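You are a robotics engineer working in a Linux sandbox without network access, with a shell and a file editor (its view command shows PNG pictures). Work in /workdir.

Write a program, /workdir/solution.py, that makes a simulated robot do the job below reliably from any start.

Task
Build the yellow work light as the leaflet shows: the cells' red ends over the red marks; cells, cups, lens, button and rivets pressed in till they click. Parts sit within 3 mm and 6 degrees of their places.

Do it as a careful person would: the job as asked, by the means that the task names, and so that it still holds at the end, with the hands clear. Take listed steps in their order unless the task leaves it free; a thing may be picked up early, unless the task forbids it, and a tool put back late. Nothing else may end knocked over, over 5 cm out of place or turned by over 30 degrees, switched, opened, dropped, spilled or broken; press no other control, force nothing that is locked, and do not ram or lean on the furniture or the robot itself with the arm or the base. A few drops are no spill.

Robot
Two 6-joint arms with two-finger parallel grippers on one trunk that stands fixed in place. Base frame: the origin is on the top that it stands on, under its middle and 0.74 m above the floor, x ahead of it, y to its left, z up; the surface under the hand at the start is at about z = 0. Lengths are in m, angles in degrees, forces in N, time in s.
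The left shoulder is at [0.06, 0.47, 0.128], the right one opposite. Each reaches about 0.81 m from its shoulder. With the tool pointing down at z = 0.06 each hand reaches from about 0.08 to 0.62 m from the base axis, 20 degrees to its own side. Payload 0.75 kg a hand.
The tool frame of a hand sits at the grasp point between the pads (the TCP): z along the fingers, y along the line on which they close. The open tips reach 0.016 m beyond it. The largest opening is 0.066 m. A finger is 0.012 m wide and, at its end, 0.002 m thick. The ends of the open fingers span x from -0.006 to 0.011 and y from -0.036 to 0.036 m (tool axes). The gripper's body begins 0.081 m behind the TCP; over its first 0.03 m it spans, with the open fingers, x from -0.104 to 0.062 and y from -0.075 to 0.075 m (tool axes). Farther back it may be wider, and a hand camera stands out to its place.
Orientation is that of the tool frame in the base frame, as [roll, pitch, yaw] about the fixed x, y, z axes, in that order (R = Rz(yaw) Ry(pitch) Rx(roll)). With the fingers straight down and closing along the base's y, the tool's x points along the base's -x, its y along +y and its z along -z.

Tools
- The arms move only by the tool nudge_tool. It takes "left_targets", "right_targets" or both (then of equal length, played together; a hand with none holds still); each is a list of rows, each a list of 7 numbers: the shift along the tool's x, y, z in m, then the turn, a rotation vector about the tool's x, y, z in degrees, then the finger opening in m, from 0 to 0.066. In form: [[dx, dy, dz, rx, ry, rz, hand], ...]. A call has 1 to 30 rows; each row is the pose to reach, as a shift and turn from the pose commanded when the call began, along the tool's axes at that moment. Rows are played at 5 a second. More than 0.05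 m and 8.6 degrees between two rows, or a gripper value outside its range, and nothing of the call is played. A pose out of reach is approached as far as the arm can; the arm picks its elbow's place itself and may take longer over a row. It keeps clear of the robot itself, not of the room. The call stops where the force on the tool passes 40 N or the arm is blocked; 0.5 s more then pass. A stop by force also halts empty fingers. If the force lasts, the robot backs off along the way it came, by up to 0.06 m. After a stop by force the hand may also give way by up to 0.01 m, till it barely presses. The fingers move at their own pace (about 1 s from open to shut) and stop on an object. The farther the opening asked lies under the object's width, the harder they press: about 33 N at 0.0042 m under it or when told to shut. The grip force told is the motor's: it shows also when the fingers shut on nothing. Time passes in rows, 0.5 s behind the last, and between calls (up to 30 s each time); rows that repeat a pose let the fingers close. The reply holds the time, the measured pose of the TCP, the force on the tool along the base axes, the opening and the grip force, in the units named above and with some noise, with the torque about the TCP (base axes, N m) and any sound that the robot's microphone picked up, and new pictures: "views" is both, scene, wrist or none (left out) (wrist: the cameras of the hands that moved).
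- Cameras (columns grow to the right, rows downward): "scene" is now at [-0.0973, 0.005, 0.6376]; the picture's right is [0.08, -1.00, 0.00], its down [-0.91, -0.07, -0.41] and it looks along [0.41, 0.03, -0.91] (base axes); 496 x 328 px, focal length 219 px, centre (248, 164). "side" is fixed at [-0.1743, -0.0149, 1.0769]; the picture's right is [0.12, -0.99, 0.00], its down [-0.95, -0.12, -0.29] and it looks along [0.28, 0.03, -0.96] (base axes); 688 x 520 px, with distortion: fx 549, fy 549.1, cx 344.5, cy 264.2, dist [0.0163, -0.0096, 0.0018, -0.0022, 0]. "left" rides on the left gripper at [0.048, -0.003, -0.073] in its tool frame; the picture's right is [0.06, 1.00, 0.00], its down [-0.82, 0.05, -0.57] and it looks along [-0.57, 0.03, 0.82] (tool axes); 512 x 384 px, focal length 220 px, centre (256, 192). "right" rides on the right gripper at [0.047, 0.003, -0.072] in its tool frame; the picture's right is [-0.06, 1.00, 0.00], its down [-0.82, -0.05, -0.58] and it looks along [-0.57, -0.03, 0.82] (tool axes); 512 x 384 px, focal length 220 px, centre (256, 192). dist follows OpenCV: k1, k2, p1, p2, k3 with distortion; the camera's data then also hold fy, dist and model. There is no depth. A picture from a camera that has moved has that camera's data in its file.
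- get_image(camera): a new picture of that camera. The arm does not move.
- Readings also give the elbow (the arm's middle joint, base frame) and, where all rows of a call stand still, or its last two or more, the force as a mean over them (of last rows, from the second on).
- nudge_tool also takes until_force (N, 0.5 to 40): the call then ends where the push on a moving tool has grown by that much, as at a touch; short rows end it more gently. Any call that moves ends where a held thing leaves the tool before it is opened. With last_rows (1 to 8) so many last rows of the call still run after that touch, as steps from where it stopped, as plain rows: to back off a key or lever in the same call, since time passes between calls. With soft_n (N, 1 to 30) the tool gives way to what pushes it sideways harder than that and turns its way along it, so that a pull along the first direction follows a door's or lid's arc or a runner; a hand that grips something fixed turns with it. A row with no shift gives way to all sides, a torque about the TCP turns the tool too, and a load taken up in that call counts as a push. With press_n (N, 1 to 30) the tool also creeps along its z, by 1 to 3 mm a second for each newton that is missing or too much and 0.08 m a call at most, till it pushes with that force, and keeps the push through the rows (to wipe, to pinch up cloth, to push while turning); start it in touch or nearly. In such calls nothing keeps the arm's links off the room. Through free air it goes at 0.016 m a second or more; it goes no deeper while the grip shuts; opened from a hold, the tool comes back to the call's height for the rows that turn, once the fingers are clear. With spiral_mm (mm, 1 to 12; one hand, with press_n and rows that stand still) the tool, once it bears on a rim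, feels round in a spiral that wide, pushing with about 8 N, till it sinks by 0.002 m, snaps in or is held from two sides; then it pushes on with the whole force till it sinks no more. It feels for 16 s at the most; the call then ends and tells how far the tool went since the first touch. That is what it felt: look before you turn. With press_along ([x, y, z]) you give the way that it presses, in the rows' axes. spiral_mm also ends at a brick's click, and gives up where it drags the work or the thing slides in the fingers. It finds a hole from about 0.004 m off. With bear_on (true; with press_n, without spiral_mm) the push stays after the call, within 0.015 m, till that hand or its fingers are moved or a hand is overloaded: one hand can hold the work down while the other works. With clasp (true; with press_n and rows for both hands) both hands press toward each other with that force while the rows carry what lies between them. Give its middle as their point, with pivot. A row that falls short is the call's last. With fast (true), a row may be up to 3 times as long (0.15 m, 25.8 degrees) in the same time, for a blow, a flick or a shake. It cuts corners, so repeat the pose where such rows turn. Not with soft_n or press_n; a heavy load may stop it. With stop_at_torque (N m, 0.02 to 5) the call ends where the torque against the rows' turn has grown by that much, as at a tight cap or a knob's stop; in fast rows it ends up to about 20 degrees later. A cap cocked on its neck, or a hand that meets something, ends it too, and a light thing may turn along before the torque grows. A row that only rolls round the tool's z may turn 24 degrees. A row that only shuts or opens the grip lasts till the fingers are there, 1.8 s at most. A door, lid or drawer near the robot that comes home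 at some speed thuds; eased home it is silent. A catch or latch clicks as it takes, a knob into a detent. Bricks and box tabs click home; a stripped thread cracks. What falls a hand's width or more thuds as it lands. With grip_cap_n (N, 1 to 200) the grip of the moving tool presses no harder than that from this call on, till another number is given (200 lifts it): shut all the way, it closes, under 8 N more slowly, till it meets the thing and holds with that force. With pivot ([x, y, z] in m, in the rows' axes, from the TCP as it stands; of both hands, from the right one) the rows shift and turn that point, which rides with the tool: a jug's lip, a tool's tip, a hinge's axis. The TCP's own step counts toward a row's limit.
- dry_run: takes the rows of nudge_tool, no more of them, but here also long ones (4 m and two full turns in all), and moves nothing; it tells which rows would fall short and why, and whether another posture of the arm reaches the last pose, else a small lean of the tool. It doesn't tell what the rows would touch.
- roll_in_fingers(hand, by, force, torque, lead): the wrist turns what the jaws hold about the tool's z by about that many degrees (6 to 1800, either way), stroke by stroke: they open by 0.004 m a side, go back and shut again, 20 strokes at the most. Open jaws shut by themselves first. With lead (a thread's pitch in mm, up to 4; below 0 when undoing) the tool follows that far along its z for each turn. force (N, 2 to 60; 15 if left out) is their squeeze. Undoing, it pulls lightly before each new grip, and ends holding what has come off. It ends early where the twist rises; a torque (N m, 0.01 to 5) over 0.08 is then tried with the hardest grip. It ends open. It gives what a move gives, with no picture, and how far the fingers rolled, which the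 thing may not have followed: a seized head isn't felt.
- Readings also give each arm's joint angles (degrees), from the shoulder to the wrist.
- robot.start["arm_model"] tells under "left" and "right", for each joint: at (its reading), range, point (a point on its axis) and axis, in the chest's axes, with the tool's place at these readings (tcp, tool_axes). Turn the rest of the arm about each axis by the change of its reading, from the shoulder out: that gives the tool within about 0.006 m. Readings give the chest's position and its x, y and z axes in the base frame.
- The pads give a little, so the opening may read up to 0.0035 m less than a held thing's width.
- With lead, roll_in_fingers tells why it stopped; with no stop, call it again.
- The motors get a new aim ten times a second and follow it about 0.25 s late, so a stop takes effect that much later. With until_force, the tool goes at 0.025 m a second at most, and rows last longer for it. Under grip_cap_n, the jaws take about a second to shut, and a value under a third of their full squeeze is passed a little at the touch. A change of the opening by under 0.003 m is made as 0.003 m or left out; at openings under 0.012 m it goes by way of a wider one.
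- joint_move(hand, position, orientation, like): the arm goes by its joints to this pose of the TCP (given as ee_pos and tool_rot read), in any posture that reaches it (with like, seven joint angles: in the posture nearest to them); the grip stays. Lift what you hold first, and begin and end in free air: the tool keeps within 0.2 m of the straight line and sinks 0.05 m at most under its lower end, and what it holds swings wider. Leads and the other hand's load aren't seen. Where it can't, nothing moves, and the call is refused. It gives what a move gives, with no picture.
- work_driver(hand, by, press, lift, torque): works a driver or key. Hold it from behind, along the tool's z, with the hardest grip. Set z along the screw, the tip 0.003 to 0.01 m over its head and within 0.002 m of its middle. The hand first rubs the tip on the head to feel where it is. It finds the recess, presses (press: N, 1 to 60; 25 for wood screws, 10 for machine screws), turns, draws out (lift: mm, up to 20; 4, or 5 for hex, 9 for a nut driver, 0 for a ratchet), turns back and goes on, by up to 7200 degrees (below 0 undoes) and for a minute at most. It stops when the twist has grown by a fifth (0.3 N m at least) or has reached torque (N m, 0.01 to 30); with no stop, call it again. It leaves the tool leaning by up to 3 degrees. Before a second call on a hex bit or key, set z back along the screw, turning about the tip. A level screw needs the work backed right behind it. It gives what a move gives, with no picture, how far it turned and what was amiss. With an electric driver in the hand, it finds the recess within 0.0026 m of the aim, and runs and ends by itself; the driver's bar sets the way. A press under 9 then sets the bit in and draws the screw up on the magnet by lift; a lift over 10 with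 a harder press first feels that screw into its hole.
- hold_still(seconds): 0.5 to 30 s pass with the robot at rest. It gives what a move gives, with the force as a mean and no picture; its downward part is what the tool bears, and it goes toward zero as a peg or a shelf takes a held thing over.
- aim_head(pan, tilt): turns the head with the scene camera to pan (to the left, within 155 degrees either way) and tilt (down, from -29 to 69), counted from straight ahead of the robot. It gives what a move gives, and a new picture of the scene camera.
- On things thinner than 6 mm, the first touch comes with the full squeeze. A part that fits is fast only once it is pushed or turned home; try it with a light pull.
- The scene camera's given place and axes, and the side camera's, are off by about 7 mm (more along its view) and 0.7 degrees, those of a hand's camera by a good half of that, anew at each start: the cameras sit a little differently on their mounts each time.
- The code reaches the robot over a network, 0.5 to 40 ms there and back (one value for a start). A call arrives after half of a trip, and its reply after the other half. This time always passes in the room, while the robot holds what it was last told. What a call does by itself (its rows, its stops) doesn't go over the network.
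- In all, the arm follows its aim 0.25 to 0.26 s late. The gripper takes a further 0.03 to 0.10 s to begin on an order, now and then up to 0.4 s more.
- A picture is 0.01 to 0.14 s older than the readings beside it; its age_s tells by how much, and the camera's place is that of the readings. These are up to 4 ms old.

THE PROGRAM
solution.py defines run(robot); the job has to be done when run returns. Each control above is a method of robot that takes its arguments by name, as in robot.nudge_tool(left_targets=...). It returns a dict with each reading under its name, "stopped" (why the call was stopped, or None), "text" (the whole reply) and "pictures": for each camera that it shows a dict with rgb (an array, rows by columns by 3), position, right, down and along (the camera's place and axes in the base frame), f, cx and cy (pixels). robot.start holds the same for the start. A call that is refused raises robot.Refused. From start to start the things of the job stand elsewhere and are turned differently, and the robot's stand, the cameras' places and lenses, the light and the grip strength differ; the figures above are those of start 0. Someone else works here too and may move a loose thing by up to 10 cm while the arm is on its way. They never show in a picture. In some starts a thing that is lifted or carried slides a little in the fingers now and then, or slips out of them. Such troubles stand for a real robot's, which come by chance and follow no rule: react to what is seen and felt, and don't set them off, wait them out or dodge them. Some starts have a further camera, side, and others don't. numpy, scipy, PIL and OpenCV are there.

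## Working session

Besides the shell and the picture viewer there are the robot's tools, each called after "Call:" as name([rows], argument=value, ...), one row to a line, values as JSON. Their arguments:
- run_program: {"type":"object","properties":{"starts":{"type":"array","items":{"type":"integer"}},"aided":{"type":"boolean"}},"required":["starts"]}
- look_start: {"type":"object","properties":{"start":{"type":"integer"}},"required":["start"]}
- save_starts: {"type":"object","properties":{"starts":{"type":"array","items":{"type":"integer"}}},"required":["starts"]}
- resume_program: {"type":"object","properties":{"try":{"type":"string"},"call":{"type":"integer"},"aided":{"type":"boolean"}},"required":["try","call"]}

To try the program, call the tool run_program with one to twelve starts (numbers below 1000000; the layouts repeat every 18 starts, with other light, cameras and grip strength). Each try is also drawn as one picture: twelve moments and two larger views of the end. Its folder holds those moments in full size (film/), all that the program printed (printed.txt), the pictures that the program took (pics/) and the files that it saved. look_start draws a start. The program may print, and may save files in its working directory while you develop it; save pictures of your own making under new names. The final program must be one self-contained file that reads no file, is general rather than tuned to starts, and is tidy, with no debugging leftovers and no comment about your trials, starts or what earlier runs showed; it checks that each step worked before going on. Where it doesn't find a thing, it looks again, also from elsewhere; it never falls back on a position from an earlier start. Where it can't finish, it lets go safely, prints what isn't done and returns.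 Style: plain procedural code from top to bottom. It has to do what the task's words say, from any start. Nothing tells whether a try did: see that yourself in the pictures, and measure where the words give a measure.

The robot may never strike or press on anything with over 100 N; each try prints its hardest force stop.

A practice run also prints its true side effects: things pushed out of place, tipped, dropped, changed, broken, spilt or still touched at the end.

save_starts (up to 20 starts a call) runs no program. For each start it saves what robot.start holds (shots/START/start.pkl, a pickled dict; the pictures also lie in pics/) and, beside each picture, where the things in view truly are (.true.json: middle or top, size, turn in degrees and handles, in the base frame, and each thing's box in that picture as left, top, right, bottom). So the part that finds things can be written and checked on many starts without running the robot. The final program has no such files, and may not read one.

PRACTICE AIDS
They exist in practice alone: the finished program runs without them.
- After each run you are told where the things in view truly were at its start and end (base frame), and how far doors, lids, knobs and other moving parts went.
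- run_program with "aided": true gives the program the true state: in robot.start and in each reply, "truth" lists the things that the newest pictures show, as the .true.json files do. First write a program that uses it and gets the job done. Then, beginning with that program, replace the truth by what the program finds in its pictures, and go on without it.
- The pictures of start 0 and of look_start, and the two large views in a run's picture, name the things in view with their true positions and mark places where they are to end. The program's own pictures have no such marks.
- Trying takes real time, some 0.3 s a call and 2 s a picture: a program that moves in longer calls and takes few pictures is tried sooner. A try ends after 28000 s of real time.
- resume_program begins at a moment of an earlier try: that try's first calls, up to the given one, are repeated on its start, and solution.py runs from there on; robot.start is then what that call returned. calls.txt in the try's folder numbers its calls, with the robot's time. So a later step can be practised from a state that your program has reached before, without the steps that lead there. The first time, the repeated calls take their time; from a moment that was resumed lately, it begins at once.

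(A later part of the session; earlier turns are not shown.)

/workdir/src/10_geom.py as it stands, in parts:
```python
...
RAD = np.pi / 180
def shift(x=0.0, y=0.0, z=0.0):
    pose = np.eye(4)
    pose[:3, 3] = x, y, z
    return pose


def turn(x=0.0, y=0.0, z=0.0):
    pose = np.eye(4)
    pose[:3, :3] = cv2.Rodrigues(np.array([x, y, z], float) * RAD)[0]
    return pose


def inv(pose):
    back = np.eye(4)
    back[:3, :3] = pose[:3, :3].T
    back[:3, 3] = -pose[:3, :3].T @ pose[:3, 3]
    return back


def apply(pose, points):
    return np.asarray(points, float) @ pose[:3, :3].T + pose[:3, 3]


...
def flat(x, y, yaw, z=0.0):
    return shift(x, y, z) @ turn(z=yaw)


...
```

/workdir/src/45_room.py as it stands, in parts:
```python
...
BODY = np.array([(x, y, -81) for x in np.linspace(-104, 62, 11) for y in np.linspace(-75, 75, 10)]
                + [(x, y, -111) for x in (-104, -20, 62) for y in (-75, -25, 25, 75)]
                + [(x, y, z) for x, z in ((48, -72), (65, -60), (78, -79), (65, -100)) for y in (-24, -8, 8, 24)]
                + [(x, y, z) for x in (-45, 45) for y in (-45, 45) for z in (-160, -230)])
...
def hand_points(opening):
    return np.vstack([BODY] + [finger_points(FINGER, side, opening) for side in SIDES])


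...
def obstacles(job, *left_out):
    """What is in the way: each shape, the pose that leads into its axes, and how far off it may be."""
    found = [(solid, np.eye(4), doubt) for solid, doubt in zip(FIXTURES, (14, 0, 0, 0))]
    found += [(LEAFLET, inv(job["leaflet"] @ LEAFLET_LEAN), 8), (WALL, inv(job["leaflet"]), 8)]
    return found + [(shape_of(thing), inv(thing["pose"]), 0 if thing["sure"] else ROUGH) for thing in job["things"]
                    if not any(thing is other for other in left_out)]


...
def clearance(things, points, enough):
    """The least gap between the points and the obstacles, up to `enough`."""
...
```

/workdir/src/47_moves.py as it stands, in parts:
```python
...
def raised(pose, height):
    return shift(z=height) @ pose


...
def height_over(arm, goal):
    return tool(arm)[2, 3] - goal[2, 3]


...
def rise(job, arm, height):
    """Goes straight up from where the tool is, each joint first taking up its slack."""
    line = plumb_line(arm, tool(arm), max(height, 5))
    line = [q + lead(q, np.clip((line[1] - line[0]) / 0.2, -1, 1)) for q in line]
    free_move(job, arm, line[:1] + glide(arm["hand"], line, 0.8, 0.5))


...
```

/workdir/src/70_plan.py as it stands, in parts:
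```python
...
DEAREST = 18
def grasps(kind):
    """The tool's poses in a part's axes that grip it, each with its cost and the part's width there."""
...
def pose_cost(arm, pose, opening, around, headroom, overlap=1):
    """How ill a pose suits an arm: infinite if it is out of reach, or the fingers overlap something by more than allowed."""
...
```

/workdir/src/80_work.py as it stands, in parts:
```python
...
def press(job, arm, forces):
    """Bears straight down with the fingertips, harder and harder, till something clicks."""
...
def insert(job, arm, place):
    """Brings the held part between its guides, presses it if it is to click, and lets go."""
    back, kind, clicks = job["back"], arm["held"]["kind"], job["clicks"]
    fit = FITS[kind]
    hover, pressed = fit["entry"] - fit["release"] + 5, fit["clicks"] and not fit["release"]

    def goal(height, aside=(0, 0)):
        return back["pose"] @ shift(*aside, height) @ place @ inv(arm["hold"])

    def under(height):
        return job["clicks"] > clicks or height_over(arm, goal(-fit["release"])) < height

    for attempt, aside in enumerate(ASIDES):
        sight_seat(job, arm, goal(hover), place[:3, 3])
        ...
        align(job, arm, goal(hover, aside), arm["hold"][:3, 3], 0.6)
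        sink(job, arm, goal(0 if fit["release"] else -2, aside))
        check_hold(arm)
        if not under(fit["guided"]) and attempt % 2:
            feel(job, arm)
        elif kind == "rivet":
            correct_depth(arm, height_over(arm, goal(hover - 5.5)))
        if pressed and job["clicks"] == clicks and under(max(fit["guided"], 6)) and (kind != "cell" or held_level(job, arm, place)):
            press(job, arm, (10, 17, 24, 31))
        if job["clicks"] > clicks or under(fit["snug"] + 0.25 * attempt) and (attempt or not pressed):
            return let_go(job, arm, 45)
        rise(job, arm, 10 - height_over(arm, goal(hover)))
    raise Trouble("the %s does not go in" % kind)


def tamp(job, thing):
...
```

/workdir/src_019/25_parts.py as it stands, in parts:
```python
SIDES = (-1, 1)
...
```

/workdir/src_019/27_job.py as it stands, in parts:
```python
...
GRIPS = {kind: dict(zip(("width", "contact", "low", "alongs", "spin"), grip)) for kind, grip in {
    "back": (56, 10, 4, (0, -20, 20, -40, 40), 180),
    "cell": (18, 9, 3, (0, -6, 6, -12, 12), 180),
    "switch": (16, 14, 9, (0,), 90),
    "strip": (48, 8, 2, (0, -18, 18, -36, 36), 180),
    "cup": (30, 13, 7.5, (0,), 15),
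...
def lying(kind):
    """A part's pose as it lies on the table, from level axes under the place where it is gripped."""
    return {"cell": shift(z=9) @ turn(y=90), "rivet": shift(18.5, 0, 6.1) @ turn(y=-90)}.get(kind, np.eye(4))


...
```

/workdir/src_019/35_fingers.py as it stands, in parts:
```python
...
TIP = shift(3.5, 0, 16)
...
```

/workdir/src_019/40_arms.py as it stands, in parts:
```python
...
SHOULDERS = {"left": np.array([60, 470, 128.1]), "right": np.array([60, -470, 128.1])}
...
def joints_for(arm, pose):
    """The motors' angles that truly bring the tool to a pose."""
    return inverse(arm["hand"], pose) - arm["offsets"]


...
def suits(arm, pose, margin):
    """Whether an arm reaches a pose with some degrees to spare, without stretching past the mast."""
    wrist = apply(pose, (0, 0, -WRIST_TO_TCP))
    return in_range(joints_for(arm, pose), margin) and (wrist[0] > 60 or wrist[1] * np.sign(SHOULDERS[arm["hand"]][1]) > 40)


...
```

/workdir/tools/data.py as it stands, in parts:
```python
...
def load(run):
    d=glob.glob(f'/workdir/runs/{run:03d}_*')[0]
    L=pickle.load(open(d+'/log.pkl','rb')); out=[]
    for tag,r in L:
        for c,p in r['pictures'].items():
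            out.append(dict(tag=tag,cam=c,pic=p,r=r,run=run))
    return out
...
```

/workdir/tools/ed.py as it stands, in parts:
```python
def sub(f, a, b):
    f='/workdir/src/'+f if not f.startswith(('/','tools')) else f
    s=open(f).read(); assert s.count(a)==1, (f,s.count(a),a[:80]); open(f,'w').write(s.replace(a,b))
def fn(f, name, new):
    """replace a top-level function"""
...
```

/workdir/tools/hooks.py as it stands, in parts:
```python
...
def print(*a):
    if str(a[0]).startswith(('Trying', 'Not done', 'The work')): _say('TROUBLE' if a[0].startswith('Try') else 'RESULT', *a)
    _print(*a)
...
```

View /workdir/start0/pics/000_side.png

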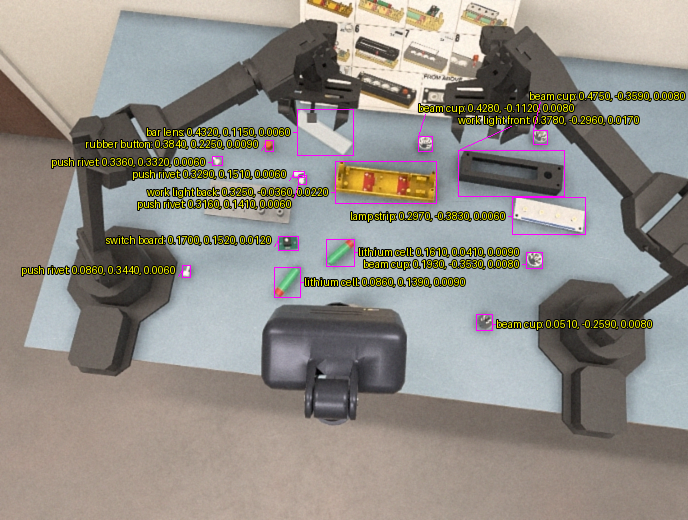

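```bash
cd /workdir; cat > /tmp/g0.py <<'E'
import sys,glob
sys.path.insert(0,'/workdir/tools')
src=''.join(open(f).read() for f in sorted(glob.glob('/workdir/src/[0-9]*.py'))); exec(src)
np.set_printoptions(precision=0,suppress=True,linewidth=200)
arm={'hand':'left','offsets':np.zeros(6),'tried':[]}
job={'things':[],'leaflet':flat(470,0,0)}
P=flat(86,344,144)@shift(-7)@lying('rivet')
around=obstacles(job)
def gap(T): return min(np.linalg.norm(p-(0,0,np.clip(p[2],10,41)))-R for cx,cy,cz,R in ((-6,24,-93,167),(1,39,-37,138)) for e in (-1,1) for p in [apply(T,(cx,e*cy,cz))-SHOULDERS['left']*(1,1,0)])
for cost,w,g in grasps('rivet'):
    T=P@g; q=joints_for(arm,T); pts=apply(T,hand_points(w+6))
    print(f'{cost:5.1f} {w} z',T[:3,2]*100,'x',T[:3,0]*100,'q',q,suits(arm,T,4),suits(arm,raised(T,70),1),'body %.0f low %.0f fing %.0f'%(clearance(around,pts[:len(BODY)],30),pts[:len(BODY),2].min(),clearance(around,pts[len(BODY):],30)),'self %.0f'%gap(T), 'cost %.1f'%pose_cost(arm,T,w+6,around,70,5))
E
python3 /tmp/g0.py; cat /tmp/mp4.py | head -40; grep -E "TROUBLE|plan|dry" runs/019_start72/trace.txt | tail -30
```

```text
  0.0 12.2 z [  -0.    0. -100.] x [ 81. -59.  -0.] q [-77. -28. 161.  -0.  47. 139.] True True body -47 low 78 fing 2 self -35 cost inf
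  0.0 12.2 z [   0.   -0. -100.] x [-81.  59.  -0.] q [-75. -27. 160.   0.  47. -39.] True True body -15 low 78 fing 5 self -22 cost inf
  1.2 12.2 z [-14.  10. -98.] x [ 80. -58. -17.] q [-69. -21. 156.  -7.  53. 152.] True True body -43 low 67 fing 7 self -21 cost inf
  1.2 12.2 z [ 14. -10. -98.] x [-80.  58. -17.] q [-88. -34. 164.  11.  44. -59.] True True body -34 low 67 fing 2 self -34 cost inf
  1.2 12.2 z [ 14. -10. -98.] x [ 80. -58.  17.] q [-90. -35. 165.  12.  45. 118.] True True body -48 low 80 fing -0 self -49 cost inf
  1.2 12.2 z [-14.  10. -98.] x [-80.  58.  17.] q [-67. -19. 155.  -7.  53. -27.] True True body 2 low 80 fing 9 self -15 cost 5.8
  2.5 12.2 z [-28.  20. -94.] x [ 76. -55. -34.] q [-63. -12. 151. -10.  59. 160.] True True body -25 low 54 fing 10 self -12 cost inf
  2.5 12.2 z [ 28. -20. -94.] x [-76.  55. -34.] q [-105.  -37.  168.   27.   45.  -87.] True True body -47 low 54 fing -0 self -48 cost inf
  2.5 12.2 z [ 28. -20. -94.] x [ 76. -55.  34.] q [-109.  -38.  169.   27.   46.   89.] True True body -44 low 58 fing -3 self -62 cost inf
  2.5 12.2 z [-28.  20. -94.] x [-76.  55.  34.] q [-62. -11. 150. -10.  59. -19.] True True body 20 low 58 fing 12 self -7 cost 0.1
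  3.8 12.2 z [-40.  29. -87.] x [ 70. -51. -50.] q [-59.  -4. 146. -12.  66. 165.] True True body -3 low 39 fing 12 self -4 cost inf
  3.8 12.2 z [ 40. -29. -87.] x [-70.  51. -50.] q [-126.  -35.  171.   40.   52. -118.] False True body -45 low 39 fing -2 self -61 cost inf
  3.8 12.2 z [ 40. -29. -87.] x [ 70. -51.  50.] q [-130.  -33.  171.   39.   52.   58.] False True body -37 low 35 fing -5 self -75 cost inf
  3.8 12.2 z [-40.  29. -87.] x [-70.  51.  50.] q [-58.  -2. 145. -12.  65. -14.] True True body 30 low 35 fing 14 self -1 cost 0.1
  4.9 12.2 z [-51.  37. -78.] x [ 63. -46. -63.] q [-56.   4. 142. -13.  72. 168.] False True body 18 low 25 fing 14 self 1 cost inf
  4.9 12.2 z [ 51. -37. -78.] x [-63.  46. -63.] q [-144.  -25.  172.   45.   57. -141.] False True body -36 low 25 fing -4 self -73 cost inf
  5.6 12.2 z [-57.  42. -71.] x [ 57. -42. -71.] q [-55.   9. 139. -14.  76. 170.] False True body 30 low 16 fing 14 self 5 cost inf
  5.6 12.2 z [ 57. -42. -71.] x [-57.  42. -71.] q [-153.  -17.  172.   47.   60. -154.] False True body -31 low 16 fing -5 self -81 cost inf
  4.8 12.2 z [ 12.  17. -98.] x [ 81. -59.  -0.] q [-89. -20. 156.   9.  54. 121.] True True body -27 low 73 fing 7 self -21 cost inf
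  4.8 12.2 z [-12. -17. -98.] x [-81.  59.  -0.] q [-58. -33. 164. -16.  45. -11.] True True body -16 low 73 fing 2 self -32 cost inf
  4.8 12.2 z [-12. -17. -98.] x [ 81. -59.  -0.] q [-59. -35. 165. -15.  46. 167.] True True body -52 low 73 fing -1 self -47 cost inf
  4.8 12.2 z [ 12.  17. -98.] x [-81.  59.  -0.] q [-87. -19. 155.   9.  53. -57.] True True body -5 low 73 fing 10 self -16 cost inf
  7.3 12.2 z [-16.  36. -92.] x [ 80. -49. -33.] q [-73.  -7. 147.  -3.  63. 143.] True True body -8 low 49 fing 13 self -5 cost inf
  7.3 12.2 z [ 16. -36. -92.] x [-80.  49. -33.] q [-90. -53. 173.  15.  39. -66.] False True body -51 low 49 fing -3 self -61 cost inf
  7.3 12.2 z [-39.   4. -92.] x [ 72. -61. -33.] q [ -51.  -14.  154.  -19.   59. -180.] False False body -26 low 49 fing 7 self -17 cost inf
  7.3 12.2 z [ 39.  -4. -92.] x [-72.  61. -33.] q [-112.  -24.  162.   28.   53.  -93.] True True body -28 low 49 fing 4 self -33 cost inf
  7.3 12.2 z [ 39.  -4. -92.] x [ 72. -61.  33.] q [-115.  -24.  162.   28.   53.   84.] True True body -33 low 43 fing 3 self -46 cost inf
  7.3 12.2 z [-39.   4. -92.] x [-72.  61.  33.] q [-50. -13. 153. -19.  58.   1.] True True body 15 low 43 fing 9 self -10 cost 0.0
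  7.3 12.2 z [ 16. -36. -92.] x [ 80. -49.  33.] q [-96. -54. 174.  18.  41. 106.] False True body -38 low 43 fing -6 self -76 cost inf
  7.3 12.2 z [-16.  36. -92.] x [-80.  49.  33.] q [-72.  -6. 146.  -3.  63. -36.] True True body 27 low 43 fing 15 self -2 cost 0.2
 18.0 23 z [  -0.   -0. -100.] x [59. 81. -0.] q [-79. -28. 161.  -0.  47.  47.] True True body -25 low 78 fing -3 self -32 cost inf
 18.0 23 z [   0.    0. -100.] x [-59. -81.  -0.] q [ -77.  -30.  162.    0.   48. -131.] True True body -39 low 78 fing -4 self -41 cost inf
 19.2 23 z [-10. -14. -98.] x [ 58.  80. -17.] q [-65. -34. 165. -12.  46.  69.] True True body -38 low 67 fing -5 self -40 cost inf
 19.2 23 z [ 10.  14. -98.] x [-58. -80. -17.] q [ -88.  -22.  157.    8.   53. -147.] True True body -40 low 67 fing -2 self -29 cost inf
 19.2 23 z [ 10.  14. -98.] x [58. 80. 17.] q [-89. -21. 157.   8.  52.  32.] True True body -11 low 80 fing -1 self -25 cost inf
 19.2 23 z [-10. -14. -98.] x [-58. -80.  17.] q [ -62.  -35.  165.  -12.   46. -108.] True True body -40 low 80 fing -6 self -53 cost inf
 20.5 23 z [-20. -28. -94.] x [ 55.  76. -34.] q [-46. -36. 167. -27.  48.  98.] True True body -40 low 54 fing -6 self -52 cost inf
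 20.5 23 z [ 20.  28. -94.] x [-55. -76. -34.] q [ -95.  -14.  153.   12.   59. -156.] True True body -33 low 54 fing 0 self -22 cost inf
 20.5 23 z [ 20.  28. -94.] x [55. 76. 34.] q [-96. -12. 152.  12.  58.  23.] True True body 6 low 58 fing 1 self -18 cost 6.5
 20.5 23 z [-20. -28. -94.] x [-55. -76.  34.] q [-43. -36. 168. -27.  49. -79.] True True body -40 low 58 fing -8 self -64 cost inf
 21.8 23 z [-29. -40. -87.] x [ 51.  70. -50.] q [-26. -31. 169. -37.  54. 125.] True True body -40 low 39 fing -7 self -63 cost inf
 21.8 23 z [ 29.  40. -87.] x [-51. -70. -50.] q [ -99.   -5.  148.   14.   65. -163.] True True body -15 low 39 fing 2 self -15 cost inf
 21.8 23 z [ 29.  40. -87.] x [51. 70. 50.] q [-100.   -4.  147.   14.   64.   17.] True True body 25 low 35 fing 4 self -11 cost 2.4
 21.8 23 z [-29. -40. -87.] x [-51. -70.  50.] q [-23. -30. 169. -37.  54. -51.] True True body -39 low 35 fing -9 self -75 cost inf
 22.9 23 z [-37. -51. -78.] x [ 46.  63. -63.] q [-11. -22. 169. -42.  59. 146.] True True body -38 low 25 fing -8 self -73 cost inf
 22.9 23 z [ 37.  51. -78.] x [-46. -63. -63.] q [-102.    2.  144.   16.   71. -166.] True True body 5 low 25 fing 4 self -10 cost 2.6
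 23.6 23 z [-42. -57. -71.] x [ 42.  57. -71.] q [ -4. -13. 169. -43.  61. 157.] True True body -35 low 16 fing -9 self -79 cost inf
 23.6 23 z [ 42.  57. -71.] x [-42. -57. -71.] q [-104.    7.  142.   16.   74. -168.] False True body 19 low 16 fing 4 self -6 cost inf
import sys; sys.argv=['x']
exec(open('/workdir/tools/snap.py').read().split("if __name__")[0])
def own(T):
    return min(np.linalg.norm(p-(0,0,np.clip(p[2],10,41)))-R for cx,cy,cz,R in ((-6,24,-93,167),(1,39,-37,138)) for s in (-1,1) for p in [apply(T,(cx,s*cy,cz))-(60,470,0)])
cones=[(shape([cone(60,470,25,170,65,65,'black')],50),np.eye(4),0)]; plate=[(shape([cone(60,470,0,25,108,108,'black')],50),np.eye(4),0)]
for st,ck,kind in ((69,608,'rivet'),(72,546,'rivet')):
    d=rundir(19,st); F=sorted(glob.glob(d+'/ck_*.pkl')); job=pickle.loads(pickle.load(open(F[-1],'rb'))[2]); th=things_of(job,kind)[0]; arm=job['arms']['left']
    f=footing(th); print(st,f[:3,3],heading(f[:,0]),heading(f[:3,3]-SHOULDERS['left']))
    for yaw in (-45,45,-60,60,90):
      out=[]
      for c,g in grasps(kind):
        T=f@turn(z=yaw)@lying(kind)@g; pts=apply(T,hand_points(20))
        if suits(arm,T,4) and suits(arm,raised(T,70),1): out.append((round(own(T)),round(own(raised(T,20))),round(clearance(cones,pts,60)),round(clearance(plate,pts,60)),round(c,1)))
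      print(yaw,sorted(out)[::-1][:7])
615  1440  plan rivet cost inf 0.1s
615  1440  plan rivet cost inf 0.0s
615  1440  plan rivet cost inf 0.1s
615  1440  plan rivet cost inf 0.1s
615  1440  plan rivet cost inf 0.1s
615  1440 TROUBLE Trying again: the rivet cannot be gripped
617  1471  plan rivet cost inf 0.0s
617  1471  plan rivet cost inf 0.1s
617  1471  plan rivet cost inf 0.0s
617  1471  plan rivet cost inf 0.1s
617  1471  plan rivet cost inf 0.0s
617  1471  plan rivet cost inf 0.1s
617  1471  plan rivet cost inf 0.1s
617  1471  plan rivet cost inf 0.0s
617  1471  plan rivet cost inf 0.0s
617  1471  plan rivet cost inf 0.1s
617  1471  plan rivet cost inf 0.0s
617  1471 TROUBLE Trying again: the rivet cannot be gripped
619  1500  plan rivet cost inf 0.1s
619  1500  plan rivet cost inf 0.1s
619  1500  plan rivet cost inf 0.1s
619  1500  plan rivet cost inf 0.0s
619  1500  plan rivet cost inf 0.0s
619  1500  plan rivet cost inf 0.0s
619  1500  plan rivet cost inf 0.0s
619  1500  plan rivet cost inf 0.0s
619  1500  plan rivet cost inf 0.1s
619  1500  plan rivet cost inf 0.0s
619  1500  plan rivet cost inf 0.0s
619  1500 TROUBLE Trying again: the rivet cannot be gripped
```

```bash
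cd /workdir; grep -hE "TROUBLE" runs/01[5-9]_*/trace.txt | sed 's/^ *[0-9]* *[0-9]* //' | sort | uniq -c | sort -rn | head -30; grep -E "not in the fingers|left the tool|leaves" runs/01[2-9]_*/trace.txt | cut -c1-200 | head -30; python3 - <<'E'
import pickle
s=pickle.load(open('/workdir/shots/0/start.pkl','rb'))
for j in s['arm_model']['left']['joints'] if 'joints' in s['arm_model']['left'] else s['arm_model']['left']: print(j)
E
```

```text
     37 TROUBLE Trying again: the rivet cannot be gripped
     13 TROUBLE Trying again: the light is not in sight
     11 TROUBLE Trying again: the arm does not come onto its pose
      9 TROUBLE Trying again: the light is not where it was
      7 TROUBLE Trying again: the cup has moved
      3 TROUBLE Trying again: the lens has moved
      3 TROUBLE Trying again: the cell has moved
      2 TROUBLE Trying again: the lens is not in the fingers
      2 TROUBLE Trying again: the back has moved
      1 TROUBLE Trying again: the strip has moved
      1 TROUBLE Trying again: the rivet has moved
      1 TROUBLE Trying again: the lens does not go in
      1 TROUBLE Trying again: the cell does not go in
      1 TROUBLE Trying again: the back is not in the fingers
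      1 TROUBLE Trying again: stopped in row 7 (left hand): the held thing left the tool; the commanded pose is now the measured one
      1 TROUBLE Trying again: stopped in row 5 (left hand): the held thing left the tool; the commanded pose is now the measured one
      1 TROUBLE Trying again: stopped in row 3 (left hand): the held thing left the tool; the commanded pose is now the measured one
      1 TROUBLE Trying again: stopped in row 14 (right hand): the held thing left the tool; the commanded pose is now the measured one
      1 TROUBLE Trying again: stopped in row 13 (right hand): the held thing left the tool; the commanded pose is now the measured one
runs/016_start23/trace.txt:432   767    TEXT stopped in row 7 (left hand): the held thing left the tool; the commanded pose is now the measured one
runs/016_start23/trace.txt:432   767 TROUBLE Trying again: stopped in row 7 (left hand): the held thing left the tool; the commanded pose is now the measured one
runs/016_start32/trace.txt:156   298    TEXT stopped in row 14 (right hand): the held thing left the tool; the commanded pose is now the measured one
runs/016_start32/trace.txt:156   298 TROUBLE Trying again: stopped in row 14 (right hand): the held thing left the tool; the commanded pose is now the measured one
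runs/018_start44/trace.txt: 78   154    TEXT stopped in row 1 (right hand): the held thing left the tool; the commanded pose is now the measured one
runs/018_start44/trace.txt: 81   160 TROUBLE Trying again: the back is not in the fingers
runs/018_start45/trace.txt:674  1145 TROUBLE Trying again: the lens is not in the fingers
runs/018_start45/trace.txt:687  1170 TROUBLE Trying again: the lens is not in the fingers
runs/018_start48/trace.txt: 40    88    TEXT stopped in row 5 (left hand): the held thing left the tool; the commanded pose is now the measured one
runs/018_start48/trace.txt: 40    88 TROUBLE Trying again: stopped in row 5 (left hand): the held thing left the tool; the commanded pose is now the measured one
runs/018_start53/trace.txt: 42    91    TEXT stopped in row 13 (right hand): the held thing left the tool; the commanded pose is now the measured one
runs/018_start53/trace.txt: 42    91 TROUBLE Trying again: stopped in row 13 (right hand): the held thing left the tool; the commanded pose is now the measured one
runs/018_start53/trace.txt:184   363    TEXT stopped in row 3 (left hand): the held thing left the tool; the commanded pose is now the measured one
runs/018_start53/trace.txt:184   363 TROUBLE Trying again: stopped in row 3 (left hand): the held thing left the tool; the commanded pose is now the measured one
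at
range
point
axis
slides
tcp
tool_axes
```

```bash
cd /workdir; python3 - <<'E'
import pickle
s=pickle.load(open('/workdir/shots/0/start.pkl','rb'))
print(s['arm_model']['left']['range'])
exec(open('/workdir/tools/ed.py').read())
fn('70_plan.py','grasps','''def grasps(kind):
    """The tool's poses in a part's axes that grip it, each with its cost and the part's width there."""
    grip, leans = GRIPS[kind], (0, 10, -10, 20, -20, 30, -30) + (39, -39, 45) * (kind == "rivet")
    ways = [(0, grip["width"], np.eye(4), 0)]
    if kind == "cell":
        ways += [(DEAREST, grip["width"], np.eye(4), 12 * side) for side in SIDES]
    if kind == "rivet":
        ways += [(4.8, grip["width"], np.eye(4), 12 * side) for side in SIDES] + [(DEAREST, 23, shift(7) @ turn(z=90), 0)]
    for (cost, width, way, roll), lean, along, spin in product(ways, leans, grip["alongs"], range(0, 360, grip["spin"])):
        sine, depth = np.sin(lean * RAD), grip["contact"] - grip["low"] - abs(roll) * (width + 10) / 160
        tip = shift(along + depth * sine, 0, grip["contact"]) @ turn(x=roll) @ shift(z=5 * abs(sine) - depth)
        yield (cost + abs(lean) / 8 + abs(along - grip["alongs"][0]) / 15, width,
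               inv(lying(kind)) @ way @ turn(z=spin) @ tip @ turn(y=180 - lean) @ inv(TIP))
''')
E
python3 /tmp/g0.py | grep -v "cost inf"; (OMP_NUM_THREADS=1 timeout 550 python3 tools/mock.py 0 15 > /tmp/m1.txt 2>&1 &); OMP_NUM_THREADS=1 timeout 550 python3 tools/mock.py 17 10 14 5; cat /tmp/m1.txt
```

```text
[[-175.0, 175.0], [-104.0, 70.0], [0.0, 0.0], [2.0, 178.0], [-175.0, 175.0], [-105.0, 126.0], [-175.0, 175.0]]
  1.2 12.2 z [-14.  10. -98.] x [-80.  58.  17.] q [-67. -19. 155.  -7.  53. -27.] True True body 2 low 80 fing 9 self -15 cost 5.8
  2.5 12.2 z [-28.  20. -94.] x [-76.  55.  34.] q [-62. -11. 150. -10.  59. -19.] True True body 20 low 58 fing 12 self -7 cost 0.1
  3.8 12.2 z [-40.  29. -87.] x [-70.  51.  50.] q [-58.  -2. 145. -12.  65. -14.] True True body 30 low 35 fing 14 self -1 cost 0.1
  4.9 12.2 z [-51.  37. -78.] x [-63.  46.  63.] q [-56.   6. 141. -13.  71. -11.] True True body 30 low 13 fing 14 self 5 cost 0.1
  6.0 12.2 z [-26.  -6. -96.] x [-78.  61.  17.] q [-53. -22. 159. -18.  52.  -3.] True True body 1 low 64 fing 6 self -18 cost 7.3
  7.3 12.2 z [-39.   4. -92.] x [-72.  61.  33.] q [-50. -13. 153. -19.  58.   1.] True True body 15 low 43 fing 9 self -10 cost 0.0
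  8.6 12.2 z [-30.  44. -85.] x [ 76. -42. -49.] q [-67.  -0. 143.  -7.  69. 149.] True True body 10 low 35 fing 15 self 1 cost 0.7
  8.6 12.2 z [-51.  15. -85.] x [-64.  59.  49.] q [-49.  -3. 148. -18.  65.   3.] True True body 30 low 20 fing 13 self -3 cost 0.0
  9.7 12.2 z [-41.  50. -76.] x [ 71. -35. -62.] q [-64.   6. 139.  -9.  75. 154.] True True body 29 low 22 fing 15 self 7 cost 0.8
 10.4 12.2 z [-49.  53. -69.] x [ 66. -30. -69.] q [-61.  11. 136. -10.  78. 156.] True True body 30 low 12 fing 16 self 10 cost 0.8
  6.0 12.2 z [ -2.  27. -96.] x [-82.  55.  17.] q [-78. -13. 151.   2.  58. -45.] True True body 10 low 64 fing 12 self -8 cost 0.2
  7.3 12.2 z [-16.  36. -92.] x [-80.  49.  33.] q [-72.  -6. 146.  -3.  63. -36.] True True body 27 low 43 fing 15 self -2 cost 0.2
  8.6 12.2 z [-30.  44. -85.] x [-76.  42.  49.] q [-67.   1. 142.  -6.  69. -30.] True True body 30 low 20 fing 15 self 5 cost 0.1
 20.5 23 z [ 20.  28. -94.] x [55. 76. 34.] q [-96. -12. 152.  12.  58.  23.] True True body 6 low 58 fing 1 self -18 cost 6.5
 21.8 23 z [ 29.  40. -87.] x [51. 70. 50.] q [-100.   -4.  147.   14.   64.   17.] True True body 25 low 35 fing 4 self -11 cost 2.4
 22.9 23 z [ 37.  51. -78.] x [-46. -63. -63.] q [-102.    2.  144.   16.   71. -166.] True True body 5 low 25 fing 4 self -10 cost 2.6
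 22.9 23 z [ 37.  51. -78.] x [46. 63. 63.] q [-103.    4.  143.   15.   70.   13.] True True body 30 low 13 fing 4 self -6 cost 1.4
17 sim817 cpu22 dry30 [ 226.  -24. -150.] views51 bacR1 views40 celL7 celL3 celL4 swiL3 strR1 cupR0 cupR0 cupL1 cupR1 froR1 lenL5 butL7 rivL11 rivL11 rivL2 rivL11 rivR10 [The work light is built.]
10 sim848 cpu28 dry17 [238. -36.  15.] views41 celR2 bacR1 views37 celR4 celL5 swiL3 strR1 cupR1 cupR1 cupR1 cupR1 froR1 lenL6 butL5 rivR2 rivR12 rivL3 rivR13 rivR11 rivL11 [The work light is built.]
14 sim798 cpu33 dry26 [238.  36. 165.] views54 bacL1 views37 celL3 celL4 swiR3 strL3 cupR1 cupR1 cupR1 cupR1 froR1 lenR6 butL5 rivL19 rivL11 rivL2 rivR12 rivL11 rivR14 [The work light is built.]
5 sim736 cpu17 dry56 [ 226.  -24. -150.] views49 bacL1 views50 celL4 celL3 swiL6 strR1 cupR0 cupR0 cupR1 cupR3 froR1 lenL6 butL4 rivL11 rivL12 rivL11 rivR12 [The work light is built.]
0 sim798 cpu57 dry67 [238. -36.  15.] views42 bacR1 views37 celL3 celL3 swiL2 strR3 cupR1 cupR1 cupR1 cupR1 froR2 lenL6 butL4 rivL11 rivR10 rivL2 rivR12 rivL13 rivL12 [The work light is built.]
```

```bash
cd /workdir; cat /tmp/m1.txt; python3 - <<'E'
exec(open('/workdir/tools/ed.py').read())
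sub('80_work.py','''    hover, pressed = fit["entry"] - fit["release"] + 5, fit["clicks"] and not fit["release"]
''','''    hover, pressed, presses = fit["entry"] - fit["release"] + 5, fit["clicks"] and not fit["release"], 0
''')
sub('80_work.py','''            press(job, arm, (10, 17, 24, 31))
        if job''','''            press(job, arm, (10, 17, 24, 31))
            presses += 1
        if job''')
sub('80_work.py','''        rise(job, arm, 10 - height_over(arm, goal(hover)))
    raise''','''        rise(job, arm, 10 - height_over(arm, goal(hover)))
        if presses == 3:
            break
    raise''')
E
(OMP_NUM_THREADS=1 timeout 550 python3 tools/mock.py 1 2 3 4 6 7 > /tmp/m2.txt 2>&1 &); OMP_NUM_THREADS=1 timeout 550 python3 tools/mock.py 8 9 11 12 13 16; sleep 20; cat /tmp/m1.txt /tmp/m2.txt; tools/mk.sh
```

```text
0 sim798 cpu57 dry67 [238. -36.  15.] views42 bacR1 views37 celL3 celL3 swiL2 strR3 cupR1 cupR1 cupR1 cupR1 froR2 lenL6 butL4 rivL11 rivR10 rivL2 rivR12 rivL13 rivL12 [The work light is built.]
8 sim883 cpu38 dry127 [238. -36.  15.] views51 rivR2 bacR2 views37 celL3 celL4 swiR2 strR5 cupR1 cupR1 cupR1 cupR3 froR1 lenR6 butL4 rivR1 rivR15 rivL2 rivR12 rivL11 rivR1 rivR12 [The work light is built.]
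9 sim763 cpu29 dry1 [186. -89. -84.] views55 views25 celL4 celL5 swiR5 strR1 cupR0 cupR0 cupR1 cupR1 froR2 lenL5 butR5 rivL6 rivL11 rivL14 rivR14 rivR11 [The work light is built.]
11 sim930 cpu36 dry38 [238.  36. -15.] views41 cupR2 rivR3 bacR2 views52 celL3 celL4 swiL2 strR1 cupR1 cupR1 cupL1 cupR1 froR1 lenL6 butL4 rivL2 rivL14 rivL11 rivL2 rivL11 rivR3 rivR12 [The work light is built.]
12 sim927 cpu72 dry24 [238. -36.  15.] views57 strL2 bacL3 views52 celL3 celL4 swiL3 strL1 cupR1 cupL1 cupL1 cupR3 froR1 lenL6 butL4 rivL3 rivR13 rivL2 rivR14 rivL4 rivL12 rivL3 rivL12 [The work light is built.]
13 sim857 cpu30 dry145 [238.  36. -15.] views51 lenL3 bacL2 views37 celL11 celL4 swiL2 strR1 cupR1 cupL1 cupR4 cupR1 froR1 lenL6 butL4 rivL13 rivL14 rivL8 rivL12 rivL2 rivL11 [The work light is built.]
16 sim791 cpu21 dry0 [238.  36. -15.] views54 rivL1 bacL1 views37 celL3 celL7 swiL3 strR1 cupR1 cupR1 cupR1 cupL1 froR1 lenR7 butL4 rivL15 rivL14 rivL14 rivL11 [The work light is built.]
0 sim798 cpu57 dry67 [238. -36.  15.] views42 bacR1 views37 celL3 celL3 swiL2 strR3 cupR1 cupR1 cupR1 cupR1 froR2 lenL6 butL4 rivL11 rivR10 rivL2 rivR12 rivL13 rivL12 [The work light is built.]
15 sim838 cpu60 dry63 [226. -24.  30.] views43 cupL2 bacL1 views50 celL5 celL3 swiR3 strR1 cupL1 cupR2 cupR1 cupR0 froR1 lenR6 butL5 rivL5 rivR13 rivL6 rivR12 rivL14 rivL17 [The work light is built.]
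1 sim786 cpu30 dry57 [154.  60. -75.] views56 bacR2 views49 celL5 celL3 swiL6 strR2 cupR2 cupR1 cupR1 cupR1 froR1 lenL6 butR6 rivL11 rivL11 rivL11 rivL2 rivL13 rivL12 [The work light is built.]
2 sim880 cpu89 dry30 [238. -36.  15.] views51 strL7 bacL2 views52 celL4 celL3 swiL2 strR1 cupL1 cupR1 cupR1 cupR2 froR1 lenL6 butL4 rivL2 rivR12 rivL3 rivR15 rivL3 rivL11 rivL11 [The work light is built.]
3 sim887 cpu34 dry0 [238. -36.  15.] views55 cupL2 bacL3 views52 celL3 celL3 swiL3 strR2 cupL1 cupR1 cupL1 cupL1 froR2 lenR6 butR5 rivL2 rivR13 rivL4 rivR15 rivL12 rivR13 [The work light is built.]
4 sim795 cpu24 dry126 [250. -24.  15.] views55 bacL4 views48 celL4 celL4 swiL2 strR1 cupR1 cupL1 cupL1 cupR1 froR1 lenL6 butL4 rivL3 rivR10 rivL17 rivL11 rivL11 [The work light is built.]
6 sim873 cpu57 dry16 [238.  36. 165.] views37 bacL1 views37 celL3 celL4 swiL3 strR1 cupR1 cupR1 cupL1 cupR1 froR1 lenL7 butL5 rivL9 rivL11 rivL2 rivR14 rivL3 rivL11 rivL2 rivL11 [The work light is built.]
2045 solution.py
```

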